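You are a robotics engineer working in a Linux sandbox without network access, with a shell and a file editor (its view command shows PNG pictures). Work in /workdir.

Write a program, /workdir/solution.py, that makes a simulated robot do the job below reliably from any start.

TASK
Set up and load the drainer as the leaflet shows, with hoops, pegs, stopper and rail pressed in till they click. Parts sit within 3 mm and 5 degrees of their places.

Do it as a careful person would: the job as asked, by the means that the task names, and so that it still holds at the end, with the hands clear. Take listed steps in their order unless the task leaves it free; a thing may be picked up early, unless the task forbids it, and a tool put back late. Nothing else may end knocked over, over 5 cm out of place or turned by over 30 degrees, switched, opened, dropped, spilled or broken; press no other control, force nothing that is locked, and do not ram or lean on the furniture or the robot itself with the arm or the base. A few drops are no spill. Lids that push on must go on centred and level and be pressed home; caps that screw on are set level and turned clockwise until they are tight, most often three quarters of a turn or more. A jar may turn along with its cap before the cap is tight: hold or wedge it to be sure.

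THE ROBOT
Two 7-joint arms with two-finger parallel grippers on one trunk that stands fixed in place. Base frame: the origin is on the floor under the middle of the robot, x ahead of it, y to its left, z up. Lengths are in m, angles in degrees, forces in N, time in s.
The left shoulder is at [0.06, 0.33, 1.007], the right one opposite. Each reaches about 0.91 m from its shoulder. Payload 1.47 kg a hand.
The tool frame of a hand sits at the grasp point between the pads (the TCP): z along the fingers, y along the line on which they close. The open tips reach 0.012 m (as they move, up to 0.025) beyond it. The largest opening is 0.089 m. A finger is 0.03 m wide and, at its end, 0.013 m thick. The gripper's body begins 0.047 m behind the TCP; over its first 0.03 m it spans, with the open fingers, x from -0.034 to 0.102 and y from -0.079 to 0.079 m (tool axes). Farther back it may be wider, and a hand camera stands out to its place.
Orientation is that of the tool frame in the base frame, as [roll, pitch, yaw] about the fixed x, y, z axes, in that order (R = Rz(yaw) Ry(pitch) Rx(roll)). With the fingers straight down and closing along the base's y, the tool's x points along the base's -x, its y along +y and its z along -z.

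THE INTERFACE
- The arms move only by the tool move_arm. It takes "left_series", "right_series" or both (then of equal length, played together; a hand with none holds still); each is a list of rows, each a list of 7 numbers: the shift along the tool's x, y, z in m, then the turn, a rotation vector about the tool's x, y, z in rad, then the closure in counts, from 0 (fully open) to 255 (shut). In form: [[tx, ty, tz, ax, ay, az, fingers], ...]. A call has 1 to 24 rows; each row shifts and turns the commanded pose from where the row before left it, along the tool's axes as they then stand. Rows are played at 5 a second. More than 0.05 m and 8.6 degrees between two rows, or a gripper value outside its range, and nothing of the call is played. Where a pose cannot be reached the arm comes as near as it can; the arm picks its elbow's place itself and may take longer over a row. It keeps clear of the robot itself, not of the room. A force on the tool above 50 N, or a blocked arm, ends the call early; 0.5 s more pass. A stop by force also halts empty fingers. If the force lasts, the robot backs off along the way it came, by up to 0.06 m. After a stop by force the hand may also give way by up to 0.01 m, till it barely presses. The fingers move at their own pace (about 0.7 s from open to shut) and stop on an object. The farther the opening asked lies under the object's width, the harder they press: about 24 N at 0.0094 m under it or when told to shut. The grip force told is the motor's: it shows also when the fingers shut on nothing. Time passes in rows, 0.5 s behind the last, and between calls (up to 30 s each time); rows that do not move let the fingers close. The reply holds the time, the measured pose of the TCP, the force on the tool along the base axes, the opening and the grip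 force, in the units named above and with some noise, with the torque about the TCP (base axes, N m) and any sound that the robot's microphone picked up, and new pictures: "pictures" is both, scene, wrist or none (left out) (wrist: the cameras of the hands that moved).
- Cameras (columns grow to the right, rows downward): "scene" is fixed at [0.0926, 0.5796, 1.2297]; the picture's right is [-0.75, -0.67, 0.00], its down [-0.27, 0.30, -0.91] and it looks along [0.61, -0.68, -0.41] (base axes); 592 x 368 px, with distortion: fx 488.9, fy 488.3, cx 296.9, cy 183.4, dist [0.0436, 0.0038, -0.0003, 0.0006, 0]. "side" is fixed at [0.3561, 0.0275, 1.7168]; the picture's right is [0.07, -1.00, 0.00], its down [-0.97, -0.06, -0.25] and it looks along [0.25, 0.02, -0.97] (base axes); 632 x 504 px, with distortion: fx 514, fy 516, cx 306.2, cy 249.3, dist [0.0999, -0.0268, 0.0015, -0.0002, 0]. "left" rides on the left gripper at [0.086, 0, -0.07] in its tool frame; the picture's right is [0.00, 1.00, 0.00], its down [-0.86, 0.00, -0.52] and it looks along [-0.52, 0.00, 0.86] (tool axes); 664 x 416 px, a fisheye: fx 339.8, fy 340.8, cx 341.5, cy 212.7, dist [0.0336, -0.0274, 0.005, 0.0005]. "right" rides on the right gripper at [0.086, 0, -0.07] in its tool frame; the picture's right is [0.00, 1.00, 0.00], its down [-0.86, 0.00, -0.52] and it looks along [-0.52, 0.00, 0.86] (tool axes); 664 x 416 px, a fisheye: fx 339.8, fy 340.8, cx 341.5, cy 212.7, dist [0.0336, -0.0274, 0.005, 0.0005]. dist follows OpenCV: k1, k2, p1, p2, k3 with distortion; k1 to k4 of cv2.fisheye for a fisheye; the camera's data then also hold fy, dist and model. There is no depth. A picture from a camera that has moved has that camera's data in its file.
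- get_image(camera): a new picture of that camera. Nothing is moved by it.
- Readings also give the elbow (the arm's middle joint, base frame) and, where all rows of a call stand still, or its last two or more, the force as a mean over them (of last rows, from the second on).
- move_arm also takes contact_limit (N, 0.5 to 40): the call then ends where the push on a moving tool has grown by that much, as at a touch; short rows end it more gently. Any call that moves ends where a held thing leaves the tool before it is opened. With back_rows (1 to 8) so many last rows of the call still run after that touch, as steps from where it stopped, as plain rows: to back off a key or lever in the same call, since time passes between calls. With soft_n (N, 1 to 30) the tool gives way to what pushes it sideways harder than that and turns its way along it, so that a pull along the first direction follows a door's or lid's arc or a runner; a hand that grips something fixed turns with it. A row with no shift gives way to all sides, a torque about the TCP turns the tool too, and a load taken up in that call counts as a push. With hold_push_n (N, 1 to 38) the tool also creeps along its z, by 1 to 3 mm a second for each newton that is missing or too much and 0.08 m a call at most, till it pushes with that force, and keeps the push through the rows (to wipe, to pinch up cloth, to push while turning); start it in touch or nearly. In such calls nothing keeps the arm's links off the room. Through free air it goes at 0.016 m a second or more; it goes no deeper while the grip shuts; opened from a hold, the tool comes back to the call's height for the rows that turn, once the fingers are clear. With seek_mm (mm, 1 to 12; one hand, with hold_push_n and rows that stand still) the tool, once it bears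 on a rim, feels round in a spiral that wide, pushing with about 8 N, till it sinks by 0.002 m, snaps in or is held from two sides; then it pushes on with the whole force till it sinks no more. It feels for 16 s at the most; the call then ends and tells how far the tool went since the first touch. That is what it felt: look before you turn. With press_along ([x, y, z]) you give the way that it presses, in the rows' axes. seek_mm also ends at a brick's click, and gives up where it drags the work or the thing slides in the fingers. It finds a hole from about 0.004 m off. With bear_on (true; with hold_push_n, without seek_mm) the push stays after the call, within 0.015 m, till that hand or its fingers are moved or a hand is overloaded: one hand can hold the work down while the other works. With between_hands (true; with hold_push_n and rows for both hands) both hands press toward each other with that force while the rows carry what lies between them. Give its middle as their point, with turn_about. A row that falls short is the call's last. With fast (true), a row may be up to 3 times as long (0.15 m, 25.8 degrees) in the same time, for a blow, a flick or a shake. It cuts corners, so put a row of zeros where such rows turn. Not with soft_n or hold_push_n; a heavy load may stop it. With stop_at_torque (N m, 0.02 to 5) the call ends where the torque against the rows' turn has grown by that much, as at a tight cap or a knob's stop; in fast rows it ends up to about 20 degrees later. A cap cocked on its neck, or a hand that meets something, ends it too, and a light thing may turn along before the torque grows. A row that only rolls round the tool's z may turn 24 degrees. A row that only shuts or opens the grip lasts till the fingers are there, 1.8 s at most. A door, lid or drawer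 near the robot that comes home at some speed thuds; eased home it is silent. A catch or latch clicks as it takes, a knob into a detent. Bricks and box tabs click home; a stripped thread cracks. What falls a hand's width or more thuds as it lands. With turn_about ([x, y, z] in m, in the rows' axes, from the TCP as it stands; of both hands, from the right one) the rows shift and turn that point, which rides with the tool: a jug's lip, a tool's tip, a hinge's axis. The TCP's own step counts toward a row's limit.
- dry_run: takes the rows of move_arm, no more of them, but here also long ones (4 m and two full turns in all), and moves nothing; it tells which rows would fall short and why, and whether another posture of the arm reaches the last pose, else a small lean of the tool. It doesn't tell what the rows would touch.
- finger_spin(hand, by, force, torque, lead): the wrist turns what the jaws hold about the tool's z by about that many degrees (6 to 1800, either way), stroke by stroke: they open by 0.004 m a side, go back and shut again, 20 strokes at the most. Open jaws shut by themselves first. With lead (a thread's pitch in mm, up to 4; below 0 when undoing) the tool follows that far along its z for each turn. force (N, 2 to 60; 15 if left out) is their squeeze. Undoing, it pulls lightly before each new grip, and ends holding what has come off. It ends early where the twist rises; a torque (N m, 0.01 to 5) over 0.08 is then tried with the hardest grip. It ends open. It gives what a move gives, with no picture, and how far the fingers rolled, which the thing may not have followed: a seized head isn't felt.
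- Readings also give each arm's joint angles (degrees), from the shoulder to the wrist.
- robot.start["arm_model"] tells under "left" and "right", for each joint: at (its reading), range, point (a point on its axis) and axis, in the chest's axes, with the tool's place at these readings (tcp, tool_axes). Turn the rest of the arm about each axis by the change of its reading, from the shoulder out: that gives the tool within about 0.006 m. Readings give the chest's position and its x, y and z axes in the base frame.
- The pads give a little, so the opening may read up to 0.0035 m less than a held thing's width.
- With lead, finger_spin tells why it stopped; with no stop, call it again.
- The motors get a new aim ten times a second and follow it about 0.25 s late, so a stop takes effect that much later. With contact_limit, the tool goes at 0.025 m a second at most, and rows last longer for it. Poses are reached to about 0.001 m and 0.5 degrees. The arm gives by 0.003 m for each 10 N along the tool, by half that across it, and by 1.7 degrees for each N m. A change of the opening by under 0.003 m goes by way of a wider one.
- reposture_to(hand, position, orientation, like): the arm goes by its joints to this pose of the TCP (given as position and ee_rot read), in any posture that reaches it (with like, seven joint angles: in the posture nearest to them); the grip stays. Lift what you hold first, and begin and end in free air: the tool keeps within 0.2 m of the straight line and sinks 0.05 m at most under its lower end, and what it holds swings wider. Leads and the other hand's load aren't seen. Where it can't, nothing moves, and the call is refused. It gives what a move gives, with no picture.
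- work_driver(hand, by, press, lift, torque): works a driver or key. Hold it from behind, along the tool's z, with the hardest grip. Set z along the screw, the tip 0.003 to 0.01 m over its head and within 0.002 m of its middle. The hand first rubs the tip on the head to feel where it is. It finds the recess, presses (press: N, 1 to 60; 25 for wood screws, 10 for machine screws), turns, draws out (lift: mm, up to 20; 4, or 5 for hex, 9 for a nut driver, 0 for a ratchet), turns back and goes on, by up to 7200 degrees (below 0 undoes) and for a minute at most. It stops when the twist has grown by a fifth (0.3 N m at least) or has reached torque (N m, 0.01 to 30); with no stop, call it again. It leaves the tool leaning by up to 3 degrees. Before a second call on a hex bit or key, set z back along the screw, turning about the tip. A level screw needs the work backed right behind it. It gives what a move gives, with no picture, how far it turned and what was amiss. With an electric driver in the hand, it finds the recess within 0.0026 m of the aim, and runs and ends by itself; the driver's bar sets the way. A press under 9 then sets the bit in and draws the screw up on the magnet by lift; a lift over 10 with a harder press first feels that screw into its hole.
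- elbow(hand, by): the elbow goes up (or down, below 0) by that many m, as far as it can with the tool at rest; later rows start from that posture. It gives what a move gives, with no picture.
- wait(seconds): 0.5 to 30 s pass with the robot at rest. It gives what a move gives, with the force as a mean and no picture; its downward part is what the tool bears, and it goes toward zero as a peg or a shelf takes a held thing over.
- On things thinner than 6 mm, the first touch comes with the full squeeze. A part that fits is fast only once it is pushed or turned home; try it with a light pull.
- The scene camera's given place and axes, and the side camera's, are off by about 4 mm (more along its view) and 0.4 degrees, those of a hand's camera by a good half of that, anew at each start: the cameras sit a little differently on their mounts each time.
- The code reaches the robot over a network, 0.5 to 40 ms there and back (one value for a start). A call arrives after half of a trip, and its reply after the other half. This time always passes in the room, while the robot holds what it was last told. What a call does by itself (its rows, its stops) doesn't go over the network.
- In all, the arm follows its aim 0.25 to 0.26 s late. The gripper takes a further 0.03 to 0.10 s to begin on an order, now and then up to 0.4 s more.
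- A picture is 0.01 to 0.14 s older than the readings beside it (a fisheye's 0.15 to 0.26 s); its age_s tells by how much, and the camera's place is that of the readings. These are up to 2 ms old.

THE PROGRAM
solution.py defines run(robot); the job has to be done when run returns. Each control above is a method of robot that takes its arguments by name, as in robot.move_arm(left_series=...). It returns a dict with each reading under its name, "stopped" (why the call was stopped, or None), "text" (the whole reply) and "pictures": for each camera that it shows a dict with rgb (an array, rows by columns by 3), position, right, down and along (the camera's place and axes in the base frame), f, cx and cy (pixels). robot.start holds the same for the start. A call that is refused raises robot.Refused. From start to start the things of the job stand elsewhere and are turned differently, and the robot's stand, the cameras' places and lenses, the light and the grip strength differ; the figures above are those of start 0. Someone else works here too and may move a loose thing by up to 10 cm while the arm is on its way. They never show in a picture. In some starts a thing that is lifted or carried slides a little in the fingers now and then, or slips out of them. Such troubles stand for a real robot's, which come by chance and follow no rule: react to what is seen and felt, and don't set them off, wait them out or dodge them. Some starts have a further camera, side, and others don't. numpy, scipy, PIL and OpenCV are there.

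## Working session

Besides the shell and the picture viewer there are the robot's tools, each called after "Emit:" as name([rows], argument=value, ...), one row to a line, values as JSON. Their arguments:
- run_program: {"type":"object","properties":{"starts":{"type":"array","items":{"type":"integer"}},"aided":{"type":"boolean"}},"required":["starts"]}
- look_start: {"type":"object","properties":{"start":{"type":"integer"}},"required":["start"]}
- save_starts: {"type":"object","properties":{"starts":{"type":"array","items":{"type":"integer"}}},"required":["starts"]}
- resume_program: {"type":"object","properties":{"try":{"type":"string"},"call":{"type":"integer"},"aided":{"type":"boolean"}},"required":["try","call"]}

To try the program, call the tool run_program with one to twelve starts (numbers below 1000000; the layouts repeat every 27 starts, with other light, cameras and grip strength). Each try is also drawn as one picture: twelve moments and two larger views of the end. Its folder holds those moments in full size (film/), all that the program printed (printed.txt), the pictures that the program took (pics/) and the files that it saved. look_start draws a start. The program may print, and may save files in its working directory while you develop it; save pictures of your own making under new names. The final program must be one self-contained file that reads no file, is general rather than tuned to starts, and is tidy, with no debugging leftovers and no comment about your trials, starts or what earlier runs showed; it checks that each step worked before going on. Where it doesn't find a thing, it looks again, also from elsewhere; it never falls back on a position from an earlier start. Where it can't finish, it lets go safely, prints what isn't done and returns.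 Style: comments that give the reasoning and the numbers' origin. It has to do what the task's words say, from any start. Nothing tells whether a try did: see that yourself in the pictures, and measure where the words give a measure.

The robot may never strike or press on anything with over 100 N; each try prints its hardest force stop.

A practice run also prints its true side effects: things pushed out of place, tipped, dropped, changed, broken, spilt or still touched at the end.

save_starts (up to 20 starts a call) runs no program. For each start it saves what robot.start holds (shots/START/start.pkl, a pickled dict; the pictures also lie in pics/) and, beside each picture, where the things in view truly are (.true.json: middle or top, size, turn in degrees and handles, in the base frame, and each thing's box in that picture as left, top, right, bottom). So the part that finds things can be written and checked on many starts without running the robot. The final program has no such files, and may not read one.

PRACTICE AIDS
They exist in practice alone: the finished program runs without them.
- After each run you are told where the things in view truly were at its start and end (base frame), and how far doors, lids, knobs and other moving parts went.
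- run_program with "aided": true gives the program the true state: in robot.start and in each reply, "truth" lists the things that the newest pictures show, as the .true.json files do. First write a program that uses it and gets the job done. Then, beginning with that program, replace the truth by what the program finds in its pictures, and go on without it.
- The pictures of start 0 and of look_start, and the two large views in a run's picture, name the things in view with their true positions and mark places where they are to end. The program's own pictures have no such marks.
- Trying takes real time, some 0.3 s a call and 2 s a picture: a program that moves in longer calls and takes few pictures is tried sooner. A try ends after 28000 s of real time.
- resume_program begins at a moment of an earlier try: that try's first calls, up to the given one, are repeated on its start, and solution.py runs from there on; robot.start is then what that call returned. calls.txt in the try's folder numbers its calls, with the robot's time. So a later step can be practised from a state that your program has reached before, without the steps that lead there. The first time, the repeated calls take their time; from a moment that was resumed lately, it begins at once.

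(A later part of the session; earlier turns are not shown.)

```bash
cd /workdir && cat src/3_vision* src/4_arm*
```

```text
# ---------------------------------------------------------------- pictures

def edge_field(image):
    """Edge contrast times (cos, sin) of twice the gradient's angle, from all three colours."""
    gx, gy = (cv2.Scharr(image, cv2.CV_32F, *d, scale=1 / 32) for d in ((1, 0), (0, 1)))
    total = np.ones((1, 3), np.float32)
    field = np.dstack([cv2.transform(gx * gx - gy * gy, total), cv2.transform(2 * gx * gy, total)])
    size = np.sqrt(cv2.magnitude(field[..., 0], field[..., 1])) + 1e-3
    # Contrast is taken relative to the local brightness, so shade counts like sun.
    level = cv2.GaussianBlur(cv2.transform(image, total / 3), (0, 0), 3) + 25
    return field / (size * level)[..., None]


def sample(image, pixels):
    pixels = pixels.astype(np.float32)
    return cv2.remap(image, pixels[..., 0], pixels[..., 1], cv2.INTER_LINEAR)


class Sight:
    """What the camera of an arm sees with the tool at a pose; hands are (shape, pose)."""

    def __init__(self, arm, tool, hands):
        self.arm, self.tool, self.hands = arm, tool, hands

    @property
    def camera(self):
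        return self.tool @ self.arm.mount

    def project(self, points):
        """Pixels of points, by OpenCV's fisheye model."""
        lens, local = self.arm.lens, apply(inverse(self.camera), points)
        aside = np.hypot(local[..., 0], local[..., 1]) + 1e-9
        angle = np.arctan2(aside, local[..., 2])
        bent = angle * np.polyval([*lens["dist"][::-1], 1], angle ** 2)
        scale = (bent / aside)[..., None] * (lens["f"], lens["fy"])
        return local[..., :2] * scale + (lens["cx"], lens["cy"])

    def shows(self, points, blockers=()):
        """Which points lie in the picture and behind neither a hand nor a blocker."""
        camera, pixels = self.camera, self.project(points)
        height, width = self.arm.lens["rgb"].shape[:2]
        seen = np.all((pixels > 6) & (pixels < (width - 6, height - 6)), -1)
        seen &= angle_between(points - camera[:3, 3], camera[:3, 2]) < 58   # the corners are black
        for shape, place in [*self.hands, *blockers]:
            back = inverse(place)
            seen[seen] = ~shape.hides(apply(back, points[seen]), apply(back, camera[:3, 3]))
        return seen


class View(Sight):
    """A picture that the camera of an arm has taken where it is now."""

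    def __init__(self, rgb, arm, hands):
        super().__init__(arm, arm.pose, hands)
        self.image = cv2.GaussianBlur(rgb.astype(np.float32), (0, 0), 0.6)
        self.edges = edge_field(self.image)

    def tints(self):
        """How well each pixel fits each of the colours (0 to 255)."""
        red, green, blue = cv2.split(np.log(self.image + 4))
        measures = np.dstack([red - green, blue - green, green - np.median(green)])
        return np.dstack([255 * np.exp(-0.5 * np.sum(((measures - middle) / spread) ** 2, -1))
                          for middle, spread in np.float32(list(COLOURS.values()))]).astype(np.uint8)


class Trace:
    """The edges of one thing in one view, and the picture's edges near each of them."""

    PEAKS = 5

    def __init__(self, thing, view, scene, window):
        shape, place, camera = thing.shape, thing.pose, view.camera
        eye = apply(inverse(place), camera[:3, 3])
        chosen = shape.facing(eye)
        blockers = [(t.shape, t.pose) for t in scene if t is not thing] + [(shape, place)]
        chosen = chosen[view.shows(apply(place, shape.skin(chosen)), blockers)]
        self.thing, self.view, self.chosen = thing, view, chosen
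        self.points = apply(place, shape.apparent(chosen, eye))
        self.pixels = view.project(self.points)
        if not len(chosen):
            return
        slopes = np.stack([view.project(self.points + 1e-4 * e) - self.pixels
                           for e in np.eye(3)], -1) / 1e-4
        tangent = np.einsum("nij,nj->ni", slopes, shape.along[chosen] @ place[:3, :3].T)
        self.normal = unit(tangent[:, ::-1] * (1, -1))
        slope = np.einsum("ni,nij->nj", self.normal, slopes)
        # From close by, the faults of the models would show: there a "pixel" is taken to be 0.75 mm.
        self.zoom = np.maximum(np.linalg.norm(slope, axis=1) * 0.75 * MM, 1)[:, None]
        self.slope = slope / self.zoom
        # Errors along an edge go together, so 20 pixels of it count as one reading.
        self.weight = np.linalg.norm(tangent, axis=1) / self.zoom[:, 0] * shape.spacing / 20
        self.find_peaks(window)

    def find_peaks(self, window):
        steps = np.arange(-window, window + 0.1, 0.5)
        nx, ny = self.normal.T
        field = sample(self.view.edges, self.pixels[:, None] + steps[:, None] * (self.zoom * self.normal)[:, None])
        line = field[..., 0] * (nx * nx - ny * ny)[:, None] + field[..., 1] * (2 * nx * ny)[:, None]
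        before, here, after = line[:, :-4], line[:, 2:-2], line[:, 4:]
        is_peak = (here > line[:, 1:-3]) & (here >= line[:, 3:-1])
        # Grain gives contrasts of up to 0.012; from 0.04 on an edge is beyond doubt.
        strength = np.where(is_peak, np.clip((here - 0.012) / 0.03, 0, 1), 0)
        vertex = 0.5 * (before - after) / np.minimum(before - 2 * here + after, -1e-6)
        best = np.argsort(-strength * here, axis=1)[:, :self.PEAKS]
        self.offsets = np.take_along_axis(steps[2:-2] + np.clip(vertex, -0.5, 0.5), best, 1)
        self.strength = np.take_along_axis(strength, best, 1)

    def slopes_for(self, centre, axes):
        """Pixels across each edge for a shift along, and a turn about, the given axes."""
        return np.hstack([self.slope @ axes, np.cross(self.points - centre, self.slope) @ axes])

    def agreement(self):
        """For each edge sample, how well an edge of the picture lies on it (0 to 1)."""
        return (self.strength * np.exp(-0.5 * (self.offsets / 1.2) ** 2)).max(1)


def traces(things, views, scene, window=3):
    found = (Trace(thing, view, scene, window) for thing in things for view in views)
    return [t for t in found if len(t.chosen) >= 8]


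def doubt(shift, turn, axes=np.eye(3), lever=np.zeros(3)):
    """How far a pose may be off: mm along, and degrees about, each of three axes.

    lever leads from the point about which the thing turns to its middle.
    """
    spread = np.zeros((6, 6))
    spread[:3, :3] = axes * np.asarray(shift) * MM
    spread[3:, 3:] = axes * np.radians(turn)
    spread[:3, 3:] = np.cross(spread[3:, 3:].T, lever).T
    return spread


def settle_edges(slopes, found, start, blur, tries):
    """The most likely unknowns (in units of their doubt), by annealed soft matching.

    Each edge sample is drawn to the picture's edges near it. The pull reaches
    `blur` pixels at first and narrows, so that close parallel edges sort
    themselves out. Several starting guesses are run and the best one is kept.
    """
    offsets, strength, weight = (np.concatenate([getattr(t, k) for t in found])
                                 for k in ("offsets", "strength", "weight"))
    guesses = start + np.random.default_rng(0).normal(size=(tries, len(start))) * 0.8
    guesses[0] = start
    for width in np.geomspace(blur, 0.7, 14):
        misses = offsets - ((guesses - start) @ slopes.T)[..., None]
        pulls = strength * np.exp(-0.5 * (misses / width) ** 2)
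        support = pulls.sum(-1) + 0.08
        score = np.log(support) @ weight - 0.5 * np.sum(guesses ** 2, 1)
        trust = weight / support / width ** 2
        stiffness = slopes.T * (trust * pulls.sum(-1))[:, None] @ slopes + np.eye(len(start))
        force = (trust * (pulls * misses).sum(-1)) @ slopes - guesses
        guesses = guesses + np.linalg.solve(stiffness, force[..., None])[..., 0]
    return guesses[np.argmax(score)]


def fit(doubts, views, scene, window=10, arms=()):
    """Move the things (doubts: thing -> doubt) so that their edges match the views.

    With arms, the mounts of their cameras are fitted as well. The robot's data
    have them about 3 mm and 0.25 degrees off.
    """
    owners = [*doubts, *arms]
    spreads = {**doubts, **{arm: doubt(3.5, 0.3) for arm in arms}}
    first = {**{t: t.pose for t in doubts}, **{arm: arm.mount for arm in arms}}
    slots = {owner: slice(6 * i, 6 * i + 6) for i, owner in enumerate(owners)}
    unknowns = np.zeros(6 * len(owners))
    for reach, tries in ((window, 1 if arms else 12), (max(window / 2, 4), 1), (4, 1)):
        found = traces(doubts, views, scene, reach)
        if not found:
            return []
        rows = []
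        for t in found:
            row = np.zeros((len(t.points), len(unknowns)))
            row[:, slots[t.thing]] = t.slopes_for(t.thing.middle, np.eye(3)) @ spreads[t.thing]
            if t.view.arm in arms:
                camera = t.view.camera
                row[:, slots[t.view.arm]] = (-t.slopes_for(camera[:3, 3], camera[:3, :3])
                                             @ spreads[t.view.arm])
            rows.append(row)
        unknowns = settle_edges(np.vstack(rows), found, unknowns, reach / 3, tries)
        for owner in owners:
            shift, turn = np.split(spreads[owner] @ unknowns[slots[owner]], 2)
            if owner in doubts:
                middle = apply(first[owner], owner.shape.middle)
                owner.pose = pose(spin(turn), middle + shift) @ at(*-middle) @ first[owner]
            else:
                owner.mount = first[owner] @ pose(spin(turn), shift)
    return traces(doubts, views, scene)


def length(found):
    """How much edge is traced, in readings."""
    return sum(t.weight.sum() for t in found)


def match(found):
    """The share of the traced edges that the pictures bear out."""
    return sum(t.agreement() @ t.weight for t in found) / length(found) if found else 0.0


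def tint(thing, views, scene):
    """How well the thing's core shows its colour where nothing else hides it."""
    core, values = apply(thing.pose, thing.kind.core), []
    blockers = [(t.shape, t.pose) for t in scene if t is not thing]
    for view in views:
        seen = view.shows(core + 0.5 * MM * EZ, blockers)
        if seen.any():
            values.append(sample(view.tints[..., thing.kind.colour], view.project(core[seen])[None])[0])
    return np.concatenate(values).mean() / 255 if values else 0.0


class Search:
    """Looks for things by stacking the views, as seen from above, level by level.

    An edge or a colour that really lies at a level falls on the same spot in
    all views; anything higher or lower is smeared out.
    """

    BINS = 8

    def __init__(self, views, low, high, cell):
        self.views, self.cell, self.low = views, cell, np.array(low[:2])
        self.size = 8 * np.ceil((np.array(high[:2]) - self.low) / cell / 8).astype(int)
        self.levels = {}

    def level(self, index):
        """Evidence for edges in each of the directions, then for each colour."""
        if index not in self.levels:
            # Projecting every eighth point is enough: the lens bends smoothly.
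            xs, ys = (low + self.cell * (np.arange(-8, n + 8, 8) + 3.5) for low, n in zip(self.low, self.size))
            points = lattice(xs, ys, (index * 2 * self.cell,))
            edges = tints = count = 0
            for view in self.views:
                coarse = np.column_stack([view.project(points), view.shows(points)])
                fine = cv2.resize(np.float32(coarse).reshape(len(xs), len(ys), 3), None, fx=8, fy=8)[8:-8, 8:-8]
                seen = np.float32(fine[..., 2:] > 0.75)
                field = edge_field(sample(view.image, fine))
                edges = edges + seen * field / (cv2.magnitude(field[..., 0], field[..., 1])[..., None] + 0.04)
                tints, count = tints + seen * sample(view.tints, fine), count + seen
            edges, tints = edges / np.maximum(count, 1.5), tints / np.maximum(count, 1.5) / 255
            angles = 2 * np.pi * np.arange(self.BINS) / self.BINS
            maps = [cv2.dilate(edges @ np.float32([np.cos(a), np.sin(a)]), np.ones((3, 3))) for a in angles]
            self.levels[index] = np.stack(maps + list(np.moveaxis(tints, -1, 0))).astype(np.float16)
        return self.levels[index]

    def template(self, kind, stance):
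        """The level edges that show from above, and their directions."""
        shape, eye = kind.shape, apply(inverse(stance), np.array([0.01, 0.02, 2.0]))
        chosen = shape.facing(eye)
        chosen = chosen[~shape.hides(shape.skin(chosen), eye)]
        along = shape.along[chosen] @ stance[:3, :3].T
        level = np.flatnonzero(np.abs(along[:, 2]) < 0.6)
        level = level[np.random.default_rng(0).permutation(len(level))[:90]]
        return apply(stance, shape.points[chosen[level]]), along[level]

    def gather(self, points, channels, cache):
        """The mean evidence under the points, for every place of their origin."""
        total = np.zeros(self.size, np.float32)
        steps = np.round(points / (self.cell, self.cell, 2 * self.cell)).astype(int)
        for (i, j, k), channel in zip(steps, channels):
            if (k, channel) not in cache:
                cache[k, channel] = self.level(k)[channel].astype(np.float32)
            source = cache[k, channel][max(i, 0):max(self.size[0] + i, 0), max(j, 0):max(self.size[1] + j, 0)]
            total[max(-i, 0):, max(-j, 0):][:source.shape[0], :source.shape[1]] += source
        return total / len(points)

    def score(self, kind, option, points, along, core, cache):
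        """Edges times colour. A little of each is granted, so that neither rules a place out alone."""
        dx, dy, _ = (along @ option[:3, :3].T).T
        bins = np.round(-np.arctan2(dy, dx) / np.pi * self.BINS).astype(int) % self.BINS
        return ((self.gather(apply(option, points), bins, cache) + 0.05)
                * (self.gather(apply(option, core), [self.BINS + kind.colour] * len(core), cache) + 0.1))

    def guesses(self, kind, stances, heights):
        """Poses of a kind, resting in one of the stances at one of the heights; the likeliest first."""
        found = []
        for stance in stances:
            points, along = self.template(kind, stance)
            core, cache, plumb = apply(stance, kind.core), {}, abs(stance[2, 2]) > 0.99
            span = 360 / len(kind.twins) if plumb else 360
            turns = int(np.radians(span) * np.hypot(*points.T[:2]).max() / (2.5 * self.cell)) + 1
            turns = 1 if kind.round and plumb else turns
            for z in heights:
                options = [at(z=z) @ about(EZ, yaw) for yaw in np.arange(turns) * span / turns]
                scores = np.array([self.score(kind, option, points, along, core, cache) for option in options])
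                best, which = scores.max(0), scores.argmax(0)
                peaks = np.argwhere(best == cv2.dilate(best, np.ones((9, 9))))
                for cell in sorted(map(tuple, peaks), key=lambda cell: -best[cell])[:10]:
                    found.append((best[cell], at(*self.low + self.cell * np.array(cell)) @ options[which[cell]] @ stance))
        return [place for _, place in sorted(found, key=lambda entry: -entry[0])]


# ---------------------------------------------------------------- the arms

class Trouble(Exception):
    """A step went wrong in a way that a new look and a new try may mend."""


class Arm:
    """One arm: its readings, its kinematics and its moves."""

    # Elbow up, with the wrist bent down, to either side, or up.
    SEEDS = np.radians([(0, 15, 0, 100, q5, q6, 0) for q5, q6 in ((0, 50), (-80, 50), (80, 50), (0, -45))])
    # The arm as balls: from the elbow to the wrist, then wrist, body, camera and fingers.
    FOREARM = np.linspace(0, 1, 5)[:, None]
    HAND = np.array([(0, 0, -0.17), (0, 0.04, -0.08), (0, -0.04, -0.08), (0.08, 0, -0.085),
                     (0, 0.03, -0.01), (0, -0.03, -0.01)])
    RADII = np.array([0.085, 0.075, 0.07, 0.07, 0.075, 0.06, 0.06, 0.06, 0.04, 0.045, 0.045])

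    def __init__(self, robot, side, listen):
        start, model = robot.start, robot.start["arm_model"][side]
        chest = pose(np.transpose(start["chest axes"]), start["chest position"])
        self.robot, self.side, self.listen = robot, side, listen
        self.pivots, self.axes = apply(chest, np.array(model["point"])), unit(model["axis"]) @ chest[:3, :3].T
        self.zero, self.limits = np.radians(model["at"]), np.radians(model["range"])
        self.tool = chest @ pose(spin(spin_of(np.transpose(model["tool_axes"]))), model["tcp"])
        self.load = self.hold = None        # the thing in the hand, and its pose in the tool frame
        self.closure = self.troubles = 0     # troubles: how often a step has failed with this load
        self.pose = None
        self.read(start)
        self.aim = self.pose                # the commanded pose, which the rows shift and turn
        self.lens = start["pictures"][side]
        camera = np.column_stack([self.lens[axis] for axis in ("right", "down", "along")])
        self.mount = inverse(self.pose) @ pose(spin(spin_of(camera)), self.lens["position"])

    def read(self, reply):
        def reading(name):
            return np.array(reply[f"{self.side}_{name}"], float)

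        now = pose(Rotation.from_euler("xyz", reading("ee_rot"), degrees=True).as_matrix(), reading("position"))
        self.trail, self.pose = np.array([now if self.pose is None else self.pose, now]), now
        self.joints, self.width = np.radians(reading("joint angles")), float(reading("gripper_width"))
        if self.load:
            self.load.pose = self.pose @ self.hold

    @property
    def shape(self):
        return hand_shape(round(self.width / MM))

    def forward(self, joints):
        """For a stack of postures: the tool's pose and each joint's pivot and axis."""
        turns = spin((joints - self.zero)[..., None] * self.axes)
        links = pose(turns, self.pivots - np.einsum("...ij,...j->...i", turns, self.pivots))
        for i in range(1, 7):
            links[..., i, :, :] = links[..., i - 1, :, :] @ links[..., i, :, :]
        pivots, axes = (np.einsum("...ij,...j->...i", links[..., :3, :3], v) for v in (self.pivots, self.axes))
        return links[..., 6, :, :] @ self.tool, pivots + links[..., :3, 3], axes

    def solve(self, goals, joints, rounds, ease=0.0):
        """Damped least squares, as the robot follows rows; ease draws the elbow upright.

        Gives the joints and whether they reach the goals. 0.3 m weighs turns against shifts.
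        """
        for _ in range(rounds):
            tools, pivots, axes = self.forward(joints)
            miss = np.concatenate([(goals - tools)[..., :3, 3], 0.3 * spin_of(goals @ inverse(tools))], -1)
            slopes = np.concatenate([np.cross(axes, tools[..., None, :3, 3] - pivots), 0.3 * axes], -1)
            drift = -ease * joints * (0, 0, 1, 0, 0.15, 0, 0)
            wanted = miss - np.einsum("...i,...ij->...j", drift, slopes)
            gram = np.swapaxes(slopes, -1, -2) @ slopes + 1e-4 * np.eye(6)
            change = drift + (slopes @ np.linalg.solve(gram, wanted[..., None]))[..., 0]
            joints = joints + change / np.maximum(1, np.abs(change).max(-1, keepdims=True) / 0.5)
        return joints, np.linalg.norm(miss, axis=-1) < 2 * MM

    def strain(self, joints):
        """What a posture costs: joints near their ends, the elbow swung out or nearly straight."""
        spare = np.degrees(np.minimum(joints - self.limits[:, 0], self.limits[:, 1] - joints))
        degrees = np.degrees(joints)
        cost = (2 * np.sum(np.maximum(1 - spare / 45, 0) ** 2, -1) + (degrees[..., 2] / 70) ** 2
                + (degrees[..., 4] / 150) ** 2 + np.maximum((70 - degrees[..., 3]) / 25, 0) ** 2)
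        # The arm is at full stretch with the elbow at 28 degrees. Plans are made with
        # an empty hand and keep a reserve, which may be used up once the load is taken.
        reserve = 0 if self.load else 4
        return np.where((spare.min(-1) > 3 + reserve) & (degrees[..., 3] > 34 + reserve), cost, np.inf)

    def postures(self, goals):
        """For each goal a posture from each seed, and its strain (infinite if out of reach)."""
        flat = goals.reshape(-1, 4, 4)
        joints = np.zeros((len(flat), len(self.SEEDS), 7))
        strain = np.full(joints.shape[:2], np.inf)
        # The wrist is 0.25 m behind the TCP and gets no farther than 0.74 m from the shoulder.
        within = np.linalg.norm(flat[:, :3, 3] - 0.25 * flat[:, :3, 2] - self.pivots[0], axis=1) < 0.74
        chosen = np.flatnonzero(within & (flat[:, 2, 2] < 0.1))
        if len(chosen):
            _, first, copies = np.unique(flat[chosen].reshape(-1, 16).round(2), axis=0,
                                         return_index=True, return_inverse=True)
            found, reached = self.solve(flat[chosen[first], None], np.tile(self.SEEDS, (len(first), 1, 1)), 22, 0.3)
            found = (found + np.pi) % (2 * np.pi) - np.pi
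            joints[chosen] = found[copies.ravel()]
            strain[chosen] = np.where(reached, self.strain(found), np.inf)[copies.ravel()]
        return joints.reshape(goals.shape[:-2] + joints.shape[1:]), strain.reshape(goals.shape[:-2] + (-1,))

    def track(self, path, joints):
        """The postures that the arm will take along a path, as far as it can keep to it."""
        track = []
        for goal in path:
            joints, reached = self.solve(goal, joints, 4)
            # The robot slows down for a joint that has far to go; 25 to 30 degrees in a row is a wrist flip.
            flips = track and np.degrees(np.abs(joints - track[-1])).max() > (30 if self.load else 25)
            if not reached or flips or np.isinf(self.strain(joints)):
                break
            track.append(joints)
        return np.array(track)

    def follow(self, path, joints):
        """The postures along a path, or None if the arm cannot keep to all of it."""
        track = self.track(path, joints)
        return track if len(track) == len(path) else None

    def balls(self, joints):
        tools, pivots, _ = self.forward(np.atleast_2d(joints))
        forearm = pivots[:, None, 3] + self.FOREARM * (pivots[:, None, 4] - pivots[:, None, 3])
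        return np.concatenate([forearm, apply(tools, self.HAND)], 1)

    def distance_to(self, other, joints):
        """How near this arm comes, in any of the postures, to the other arm and what they hold."""
        mine, theirs = self.balls(joints), other.balls(other.joints)[0]
        least = (np.linalg.norm(mine[:, :, None] - theirs, axis=-1) - self.RADII[:, None] - self.RADII).min()
        if self.load:
            middles = apply(self.forward(np.atleast_2d(joints))[0] @ self.hold, self.load.shape.middle)
            least = min(least, (np.linalg.norm(middles - theirs, axis=-1) - self.RADII).min() - self.load.shape.radius)
        if other.load:
            least = min(least, (np.linalg.norm(mine - other.load.middle, axis=-1) - self.RADII).min()
                        - other.load.shape.radius)
        return least

    def command(self, rows, **options):
        """Play rows of six numbers; tells whether the arm was stopped."""
        reply = self.robot.move_arm(**{self.side + "_series": [[*row, self.closure] for row in rows.tolist()]}, **options)
        aim = functools.reduce(np.matmul, pose(spin(rows[:, 3:]), rows[:, :3]), self.aim)
        self.heed(reply, None if reply["stopped"] or "hold_push_n" in options else aim)
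        return bool(reply["stopped"])

    def heed(self, reply, aim):
        """Take in the reply to a move. If the move fell short, the robot goes on from where the tool is."""
        self.read(reply)
        self.listen(reply)
        self.aim = self.pose if aim is None or apart(aim, self.pose)[0] > 5 * MM else aim
        if self.load and self.has_lost_it():
            raise Trouble(f"the {self.load.kind.name} has left the {self.side} hand")

    def has_lost_it(self):
        return self.width < self.gripped - min(5 * MM, self.gripped / 2)

    def play(self, path, **options):
        """Move through the poses, a row for each; tells whether the arm was stopped on the way."""
        path = np.concatenate([[self.aim], *map(functools.partial(line, step=0.049, turn=8.5), [self.aim, *path], path)])
        steps = inverse(path[:-1]) @ path[1:]
        rows = np.column_stack([steps[:, :3, 3], spin_of(steps)])
        return any(self.command(rows[i:i + 24], **options) for i in range(0, len(rows), 24))

    def move(self, path):
        """Follow a path through free air."""
        # Half a degree of error at the start of a long way puts its end 5 mm off; much more is a hindrance.
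        if self.play(path) or apart(self.pose, path[-1])[0] > 15 * MM:
            raise Trouble(f"the {self.side} arm did not get where it was sent")

    def feel(self, goal, force=3.0):
        """Move straight to a pose, slowly; tells whether a touch ended the move."""
        return self.play(line(self.aim, goal, 5 * MM, 2), contact_limit=force)

    def steady(self, goal, gauge, point=np.zeros(3)):
        """Work the tool onto a pose; tells whether it touched something.

        The columns of gauge are three directions, each divided by the miss that
        is allowed along it at the point (in the tool frame).
        The joints stick and slip, which scatters the tool by about 0.5 mm round
        its aim. Making up for all of a miss would add to that, so only half is.
        """
        for _ in range(8):
            if np.linalg.norm(apply(goal - self.pose, point) @ gauge) < 1 and apart(self.pose, goal)[1] < 0.5:
                break
            self.aim = between(self.aim, self.pose, 0.5)
            if self.feel(goal):
                return True
        return False

    def jaws(self, opening):
        """Set the opening; the counts are evenly spread over the 89 mm."""
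        closure = max(round(255 * (1 - opening / 0.0889)), 0)
        if closure != self.closure:
            self.closure = closure
            self.command(np.zeros((2, 6)))

    def take(self, thing, hold):
        self.load, self.hold, self.gripped, self.troubles = thing, hold, self.width, 0
        thing.pose = self.pose @ hold
        self.taken_from = thing.middle

    def let_go(self, opening):
        self.jaws(opening)
        self.load = None

    def reposture(self, goal, joints):
        """Go to a pose by the joints; tells whether the robot found a way."""
        orientation = Rotation.from_matrix(goal[:3, :3]).as_euler("xyz", degrees=True)
        try:
            reply = self.robot.reposture_to(hand=self.side, position=goal[:3, 3].tolist(),
                                            orientation=orientation.tolist(), like=np.degrees(joints).tolist())
        except self.robot.Refused:
            return False
        self.heed(reply, goal)
        return True
```

```bash
cd /workdir && cat src/5_moves*
```

```text
# ---------------------------------------------------------------- planning and moving

DOWN = about(EX, 180)       # fingers down, camera on the far side
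BACK_OFF, RISE = 0.025, 0.045   # the hand leaves a grip along its fingers, then upward
SPARE_TO_TAKE, SPARE_TO_LEAVE = (12 * MM, 7 * MM), 7 * MM    # opening beyond the part's width
HEADROOM = 0.06             # a hand that holds something keeps that much higher
# How far the finger tips reach past the gripped point, and what a shallow grip costs.
DEPTHS = [(12 * MM, 0), (9 * MM, 0.1), (6 * MM, 0.3), (4 * MM, 0.6), (3 * MM, 0.9), (2 * MM, 1.4), (1 * MM, 2)]


def hover_over(tool):
    return shifted(tool @ at(z=-BACK_OFF), RISE * EZ)


def aimed(eyes, target, headings):
    """Camera poses at the eyes that look at the target; the picture's top points to the heading."""
    along = unit(np.asarray(target) - eyes)
    right = unit(np.cross(along, spin(np.radians(headings)[..., None] * EZ)[..., 0]))
    return pose(np.stack(np.broadcast_arrays(right, np.cross(along, right), along), -1), eyes)


def unlike(views, target):
    """A dislike of the directions from which a target has been seen: one view tells little of depth."""
    seen = unit(np.array([view.camera[:3, 3] for view in views]).reshape(-1, 3) - target)
    return lambda rays: 3 * np.sum((rays @ seen.T) ** 4, 1)


def effort(a, b):
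    """What it costs to go from one posture to another; a quarter turn of one joint costs 0.4."""
    return 0.16 * np.sum((a - b) ** 2, -1)


Grip = collections.namedtuple("Grip", "arm hold width spare depth cost posture")   # hold: the thing in the tool frame


class Mover:
    """Moves the two arms among the things that are known."""

    def __init__(self, robot):
        self.robot, self.board = robot, None
        self.arms = [Arm(robot, side, self.listen) for side in ("left", "right")]
        self.things, self.room = [], []
        self.fast, self.shaken = set(), set()   # parts that have clicked, and that may have come loose again
        self.blocked = []                       # grips on the way to which the hand met something

    def listen(self, reply):
        """A snap is a part going home, a pop one coming loose."""
        heard = " ".join(text for text in reply["text"].splitlines() if text.startswith("heard"))
        for sound in re.findall("snap|pop", heard):
            held = {arm.load for arm in self.arms if arm.load and arm.load.kind in CLICKING}
            parts = (held if sound == "snap" else held & self.fast) or self.suspects()
            if sound == "snap":
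                self.fast |= parts
                self.shaken -= parts
            elif not parts & self.shaken:       # a suspect that was fast after all pops as it is gripped
                self.fast -= parts
                self.shaken |= parts

    def suspects(self):
        """The clicked parts that a hand may just have pushed, itself or through loose things; else the nearest."""
        clicked, found = self.fast | self.shaken, set()
        others = [thing for thing in self.things if thing.kind not in (TRAY, PARTS_BOARD)]
        pushers = [(arm.shape, arm.trail) for arm in self.arms]
        for shape, places in pushers:
            for thing in [t for t in others if gaps(shape, places, [t], 6 * MM).min() < 6 * MM]:
                others.remove(thing)
                if thing in clicked:
                    found.add(thing)
                else:
                    pushers.append((thing.shape, thing.pose[None]))
        return found or set(sorted(clicked, key=lambda part: min(
            gaps(shape, places, [part], 1.0).min() for shape, places in pushers))[:1])

    def other(self, arm):
        return self.arms[arm is self.arms[0]]

    def obstacles(self, but=None):
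        return [thing for thing in self.things + self.room if thing is not but]

    def route(self, arm, start, joints, goal, posture, hand, load=None, hold=None, slant=0):
        """The lowest way up, across and down that is clear: its poses and postures, or None.

        On the way across the tool turns as it would if every joint went evenly
        to its new angle. That takes the way round that the joints' ranges allow.
        High up the arm reaches less far, so it may have to come down at a slant.
        """
        step, turn, margin = (0.03, 6, 0.014) if load else (0.04, 7.5, 0.022)
        turns = arm.forward(np.linspace(joints, posture, 21))[0]
        count = int(max(apart(start, goal)[0] / step, 20 * apart(turns[:-1], turns[1:])[1].max() / turn)) + 2
        direct = pose(arm.forward(np.linspace(joints, posture, count))[0][:, :3, :3],
                      np.linspace(start[:3, 3], goal[:3, 3], count))
        direct[0], direct[-1] = start, goal
        obstacles = self.obstacles(load)
        for lift in (0, 0.02, 0.04, 0.06, 0.08, 0.10, 0.125, 0.15, 0.18, 0.22, 0.26):
            across = direct.copy()
            across[:, 2, 3] = np.maximum(direct[:, 2, 3], direct[:, 2, 3].min() + lift)
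            across[:, 0, 3] -= np.linspace(0, slant, count) * (across[-1] - goal)[2, 3]
            descent = line(across[-1], goal, step, turn)
            exposed = np.concatenate([across, descent]) if slant else across
            if gaps(hand, exposed, obstacles, margin).min() < margin:
                continue
            if load and gaps(load.shape, exposed @ hold, obstacles, margin).min() < margin:
                continue
            # The repeated poses at both corners keep the lagging arm from cutting them.
            path = np.concatenate([line(start, across[0], step, turn), across, across[-1:], descent])
            track = arm.follow(path, joints)
            if track is None:
                slanting = not slant and len(descent) > 1
                return self.route(arm, start, joints, goal, posture, hand, load, hold, 0.7) if slanting else None
            if self.other(arm).load and arm.distance_to(self.other(arm), track) < 0:
                continue
            forearm = arm.balls(track)[:, :len(arm.FOREARM)].reshape(-1, 3)
            if all(t.shape.nearest(apply(inverse(t.pose), forearm), 0.08) >= 0.08 for t in obstacles):
                return path, track
        return None

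    def make_way(self, arm, track):
        """Send the other arm away if this one would come within 3 cm of it."""
        if arm.distance_to(self.other(arm), track) < 0.03 and not self.other(arm).load:
            self.park(self.other(arm))

    def follow_route(self, arm, path, track):
        self.make_way(arm, track)
        arm.move(path)

    def rest_pose(self, arm):
        """Before its own shoulder, well above the table and out of the other arm's way."""
        return at(0.42, np.sign(arm.pivots[0, 1]) * 0.42, 1.05) @ about(EY, -15) @ DOWN

    def way_for(self, arm, start, joints, goal, posture):
        """A route for the hand as it is now, with whatever it holds."""
        return self.route(arm, start, joints, goal, posture, arm.shape, arm.load, arm.hold)

    def park(self, arm):
        rest = self.rest_pose(arm)
        postures, strains = arm.postures(rest)
        way = self.way_for(arm, arm.pose, arm.joints, rest, postures[np.argmin(strains)])
        if way and arm.distance_to(self.other(arm), way[1]) > 0:
            arm.move(way[0])
        else:
            self.withdraw(arm)
            arm.reposture(rest, postures[np.argmin(strains)])

    def withdraw(self, arm):
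        """Up and back toward the arm's place of rest, as far as it gets without turning the tool."""
        back, ways, obstacles = pose(arm.aim[:3, :3], self.rest_pose(arm)[:3, 3]), [], self.obstacles(arm.load)
        bodies = [(arm.shape, np.eye(4))] + ([(arm.load.shape, arm.hold)] if arm.load else [])
        for height in np.array([1.0, 0.97, 0.94, 0.91, 0.88]) + HEADROOM * bool(arm.load):
            raised = shifted(arm.aim, max(height - arm.aim[2, 3], 0) * EZ)
            if not ways or all(gaps(shape, line(raised, back) @ hold, obstacles, 0.02).min() >= 0.02 for shape, hold in bodies):
                path = np.concatenate([line(arm.aim, raised), [raised], line(raised, back)])
                ways.append([arm.aim, *path[:len(arm.track(path, arm.joints))]])
        way = min(ways, key=lambda way: round(apart(way[-1], back)[0], 2))
        if apart(arm.aim, way[-1])[0] > 0.02:
            arm.play(np.array(way[1:]))

    def gates(self, arm, goal, posture):
        """Where a hand can set out from to reach a pose in about the given posture: (pose, joints).

        Rows cannot set the elbow. If it is wrong where the arm stands, the arm
        must first move by its joints, which it may do only well above the table.
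        """
        way = self.way_for(arm, arm.pose, arm.joints, goal, posture)
        if way and np.degrees(np.abs(way[1][-1] - posture)).max() < 25:
            yield arm.pose, arm.joints
        shoulder, partner = arm.pivots[0], self.other(arm)
        outward = shoulder + 0.48 * unit((goal[:3, 3] - shoulder) * (1, 1, 0))
        for x, y, _ in (outward, self.rest_pose(arm)[:3, 3], goal[:3, 3]):
            gate, joints = pose(goal[:3, :3], (x, y, max(goal[2, 3], 1.05 + HEADROOM * bool(arm.load)))), posture
            for station in line(goal, gate):
                joints = arm.solve(station, joints, 4)[0]
            if (np.isfinite(arm.strain(joints)) and not (partner.load and arm.distance_to(partner, joints) < 0.06)
                    and self.way_for(arm, gate, joints, goal, posture)):
                yield gate, joints

    def get_to(self, arm, goal, posture):
        """Bring a hand to a pose, in about the given posture; tells whether there was a way."""
        for gate, joints in self.gates(arm, goal, posture):
            if gate is not arm.pose:
                self.withdraw(arm)
                self.make_way(arm, np.linspace(arm.joints, joints, 20))
                if not arm.reposture(gate, joints):
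                    continue
            way = self.way_for(arm, arm.pose, arm.joints, goal, posture)
            if way:
                self.follow_route(arm, *way)
                return True
        return False

    def travel(self, arm, goal, posture):
        if not self.get_to(arm, goal, posture):
            raise Trouble(f"the {arm.side} arm finds no way")

    def clearance(self, tool, width, spare, thing):
        """How near the hand comes to other things at a grip: open on the way there, shut above it."""
        rises = np.array([0, 0.02, 0.045, 0.08])[:, None] * EZ
        way_in = np.concatenate([[tool @ at(z=-BACK_OFF / 2)], shifted(tool @ at(z=-BACK_OFF), rises)])
        obstacles, least = self.obstacles(thing), 8 * MM
        for opening, places in ((width + spare, tool[None]), (width, shifted(tool, rises)), (width + spare, way_in)):
            if least > 0:
                least = gaps(hand_shape(round(opening / MM)), places, obstacles, least).min()
        return least

    def plan(self, thing, goals, lift, extra=0.0):
        """The best grip with which one arm can carry a thing to one of the goals, or None.

        lift is the offset from a goal at which the carrying ends; extra is a
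        cost for each goal. Reach is worked out for all grips at once, the slower
        collision checks only for those that may still beat the best so far.
        """
        kind, options = thing.kind, []
        nominal = kind.frames @ at(z=-0.015)
        for arm in self.arms:
            first, before = arm.postures(thing.pose @ nominal)
            last, after = arm.postures(goals[:, None] @ nominal)
            costs = before[:, :, None] + after[:, :, None] + effort(first[:, :, None], last[:, :, None])
            costs = costs.reshape(*costs.shape[:2], -1)
            least = costs.min(-1) + kind.costs + np.reshape(extra, (-1, 1))
            for k, g in np.argwhere(np.isfinite(least)):
                i, j = divmod(np.argmin(costs[k, g]), len(arm.SEEDS))
                options.append((least[k, g], arm, goals[k], g, first[g, i], last[k, g, j]))
        known = {}

        def squeeze(tool, width, spare):
            """What it costs to bring the hand that close to things; under 1 mm is too close."""
            key = (tool.round(4) + 0.0).tobytes(), width, spare
            if key not in known:
                tried = any(apart(tool, other)[0] < 0.01 and abs(tool[:3, 1] @ other[:3, 1]) > 0.93 for other in self.blocked)
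                gap = 0 if tried else self.clearance(tool, width, spare, thing)
                known[key] = 1.5 * (1 - gap / (8 * MM)) ** 2 if gap > 1 * MM else np.inf
            return known[key]

        best, failures = None, 0
        for cost, arm, goal, g, first, last in sorted(options, key=lambda option: option[0]):
            bound, choice, width = best.cost - 0.05 if best else np.inf, None, kind.widths[g]
            if cost >= bound or failures > 25:
                break
            for (depth, shallow), (narrow, spare) in itertools.product(DEPTHS, enumerate(SPARE_TO_TAKE)):
                hold = at(z=tip_reach(width) - depth) @ inverse(kind.frames[g])
                total = cost + shallow + 0.4 * narrow
                if total < bound:
                    total += squeeze(thing.pose @ inverse(hold), width, spare)
                if total < bound:
                    total += squeeze(goal @ inverse(hold), width, SPARE_TO_LEAVE)
                if total < bound and all(hand_shape(round((width + s) / MM)).nearest(apply(hold, kind.shape.points), MM)
                                         >= MM for s in (spare, SPARE_TO_LEAVE)):
                    bound, choice = total, Grip(arm, hold, width, spare, depth, total, None)
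            if choice:
                tool = thing.pose @ inverse(choice.hold)
                first = arm.solve(tool, first, 6)[0]
                approach = arm.follow(line(tool, hover_over(tool)), first)
                if approach is not None and self.carriage(arm, tool, first, thing, choice.hold, width, goal, last, lift):
                    best = choice._replace(posture=approach[-1])
                else:
                    failures += 1
        return best

    def carriage(self, arm, tool, joints, thing, hold, width, goal, posture, lift):
        """The route of a held thing to its place above the goal, if the arm can also finish from there."""
        final = goal @ inverse(hold)
        above = shifted(final, lift)
        way = self.route(arm, tool, joints, above, arm.solve(above, posture, 8)[0],
                         hand_shape(round(width / MM)), thing, hold)
        if way and arm.follow(np.concatenate([line(above, final), line(final, hover_over(final))]), way[1][-1]) is not None:
            return way
        return None

    def carry(self, arm, goals, lift):
        """Carry what the arm holds to above the easiest of the goals, by rows alone if it can; gives that goal."""
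        finals = goals @ inverse(arm.hold)
        postures, strains = arm.postures(finals)
        costs = strains + effort(postures, arm.joints)
        least, choice = np.inf, None
        for k, seed in zip(*np.unravel_index(np.argsort(costs, None), costs.shape)):
            if costs[k, seed] >= least:
                break
            gap = self.clearance(finals[k], arm.width, SPARE_TO_LEAVE, arm.load)
            total = costs[k, seed] + 1.5 * (1 - gap / (8 * MM)) ** 2
            if gap > -2 * MM and total < least:     # the last of the way is felt, so a graze does no harm
                way = self.carriage(arm, arm.pose, arm.joints, arm.load, arm.hold, arm.width, goals[k], postures[k, seed], lift)
                if total + 3 * (not way) < least:
                    least, choice = total + 3 * (not way), (k, seed, way)
        if not choice:
            raise Trouble(f"there is no way to carry the {arm.load.kind.name}")
        k, seed, way = choice
        if way:
            self.follow_route(arm, *way)
        else:
            above = shifted(finals[k], lift)
            self.travel(arm, above, arm.solve(above, postures[k, seed], 8)[0])
        return goals[k]

    def hands(self):
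        return [(arm.shape, arm.pose) for arm in self.arms]

    def vantage(self, arm, points, but, dislike):
        """The best pose from which an arm's camera sees the points: (cost, tool, posture).

        dislike gives a cost for each direction in which the camera may stand.
        """
        target = points.mean(0)
        ways = [(about(EZ, heading) @ about(EY, slope))[:3, 2]
                for heading in range(0, 360, 15) for slope in (20, 40, 55, 70, 80)]
        eyes = target + np.concatenate([np.array(ways) * distance for distance in (0.24, 0.30, 0.38)])
        tools = aimed(eyes[:, None], target, np.arange(0, 360, 45)).reshape(-1, 4, 4) @ inverse(arm.mount)
        tools = tools[tools[:, 2, 2] < -0.3]
        postures, strains = arm.postures(tools)
        costs = 0.5 * strains + effort(postures, arm.joints) + 0.4      # 0.4: for moving at all
        postures = np.vstack([arm.joints, postures[np.arange(len(tools)), costs.argmin(1)]])
        tools, costs = np.concatenate([[arm.pose], tools]), np.r_[0, costs.min(1)]
        rays = (tools @ arm.mount)[:, :3, 3] - target
        costs += (np.linalg.norm(rays, axis=1) / 0.27) ** 2 + dislike(unit(rays))
        partner = self.other(arm)
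        blockers = [(t.shape, t.pose) for t in self.things if t is not but]
        alike = [(t.shape, t.pose) for t in self.things if but and t is not but and t.kind.colour == but.kind.colour]
        best = (np.inf, None, None)
        for i in np.argsort(costs):
            if costs[i] >= best[0]:
                break
            if partner.load and arm.distance_to(partner, postures[i]) < 0.025:
                continue
            if gaps(arm.shape, tools[i:i + 1], self.obstacles(), 0.03)[0] < 0.03:
                continue
            sight = Sight(arm, tools[i], [(arm.shape, tools[i]), (partner.shape, partner.pose)])
            # Edges are faint before a background of their own colour.
            behind = 2.5 * points - 1.5 * sight.camera[:3, 3]
            total = costs[i] + 7 * (1 - np.mean(sight.shows(points, blockers) * (0.6 + 0.4 * sight.shows(behind, alike))))
            if total < best[0] and (i == 0 or any(self.gates(arm, tools[i], postures[i]))):
                best = (total, tools[i], postures[i])
        return best

    def face(self, arms, points, but, dislike):
        """Bring the best placed of the arms to its vantage; gives that arm, or None."""
        for _ in range(2):      # the robot may leave the elbow elsewhere than it was asked to
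            (cost, tool, posture), arm = min(((self.vantage(arm, points, but, dislike), arm) for arm in arms),
                                             key=lambda choice: choice[0][0])
            if np.isfinite(cost) and (apart(arm.pose, tool)[0] < MM or self.get_to(arm, tool, posture)):
                return arm
        return None

    def look(self, *arms):
        """A picture from each of the arms. A still row first: a picture is up to 0.26 s old."""
        reply = self.robot.move_arm(pictures="wrist", **{a.side + "_series": [[0] * 6 + [a.closure]] for a in arms})
        for arm in self.arms:
            arm.read(reply)
        self.listen(reply)
        return [View(reply["pictures"][arm.side]["rgb"], arm, self.hands()) for arm in arms]
```

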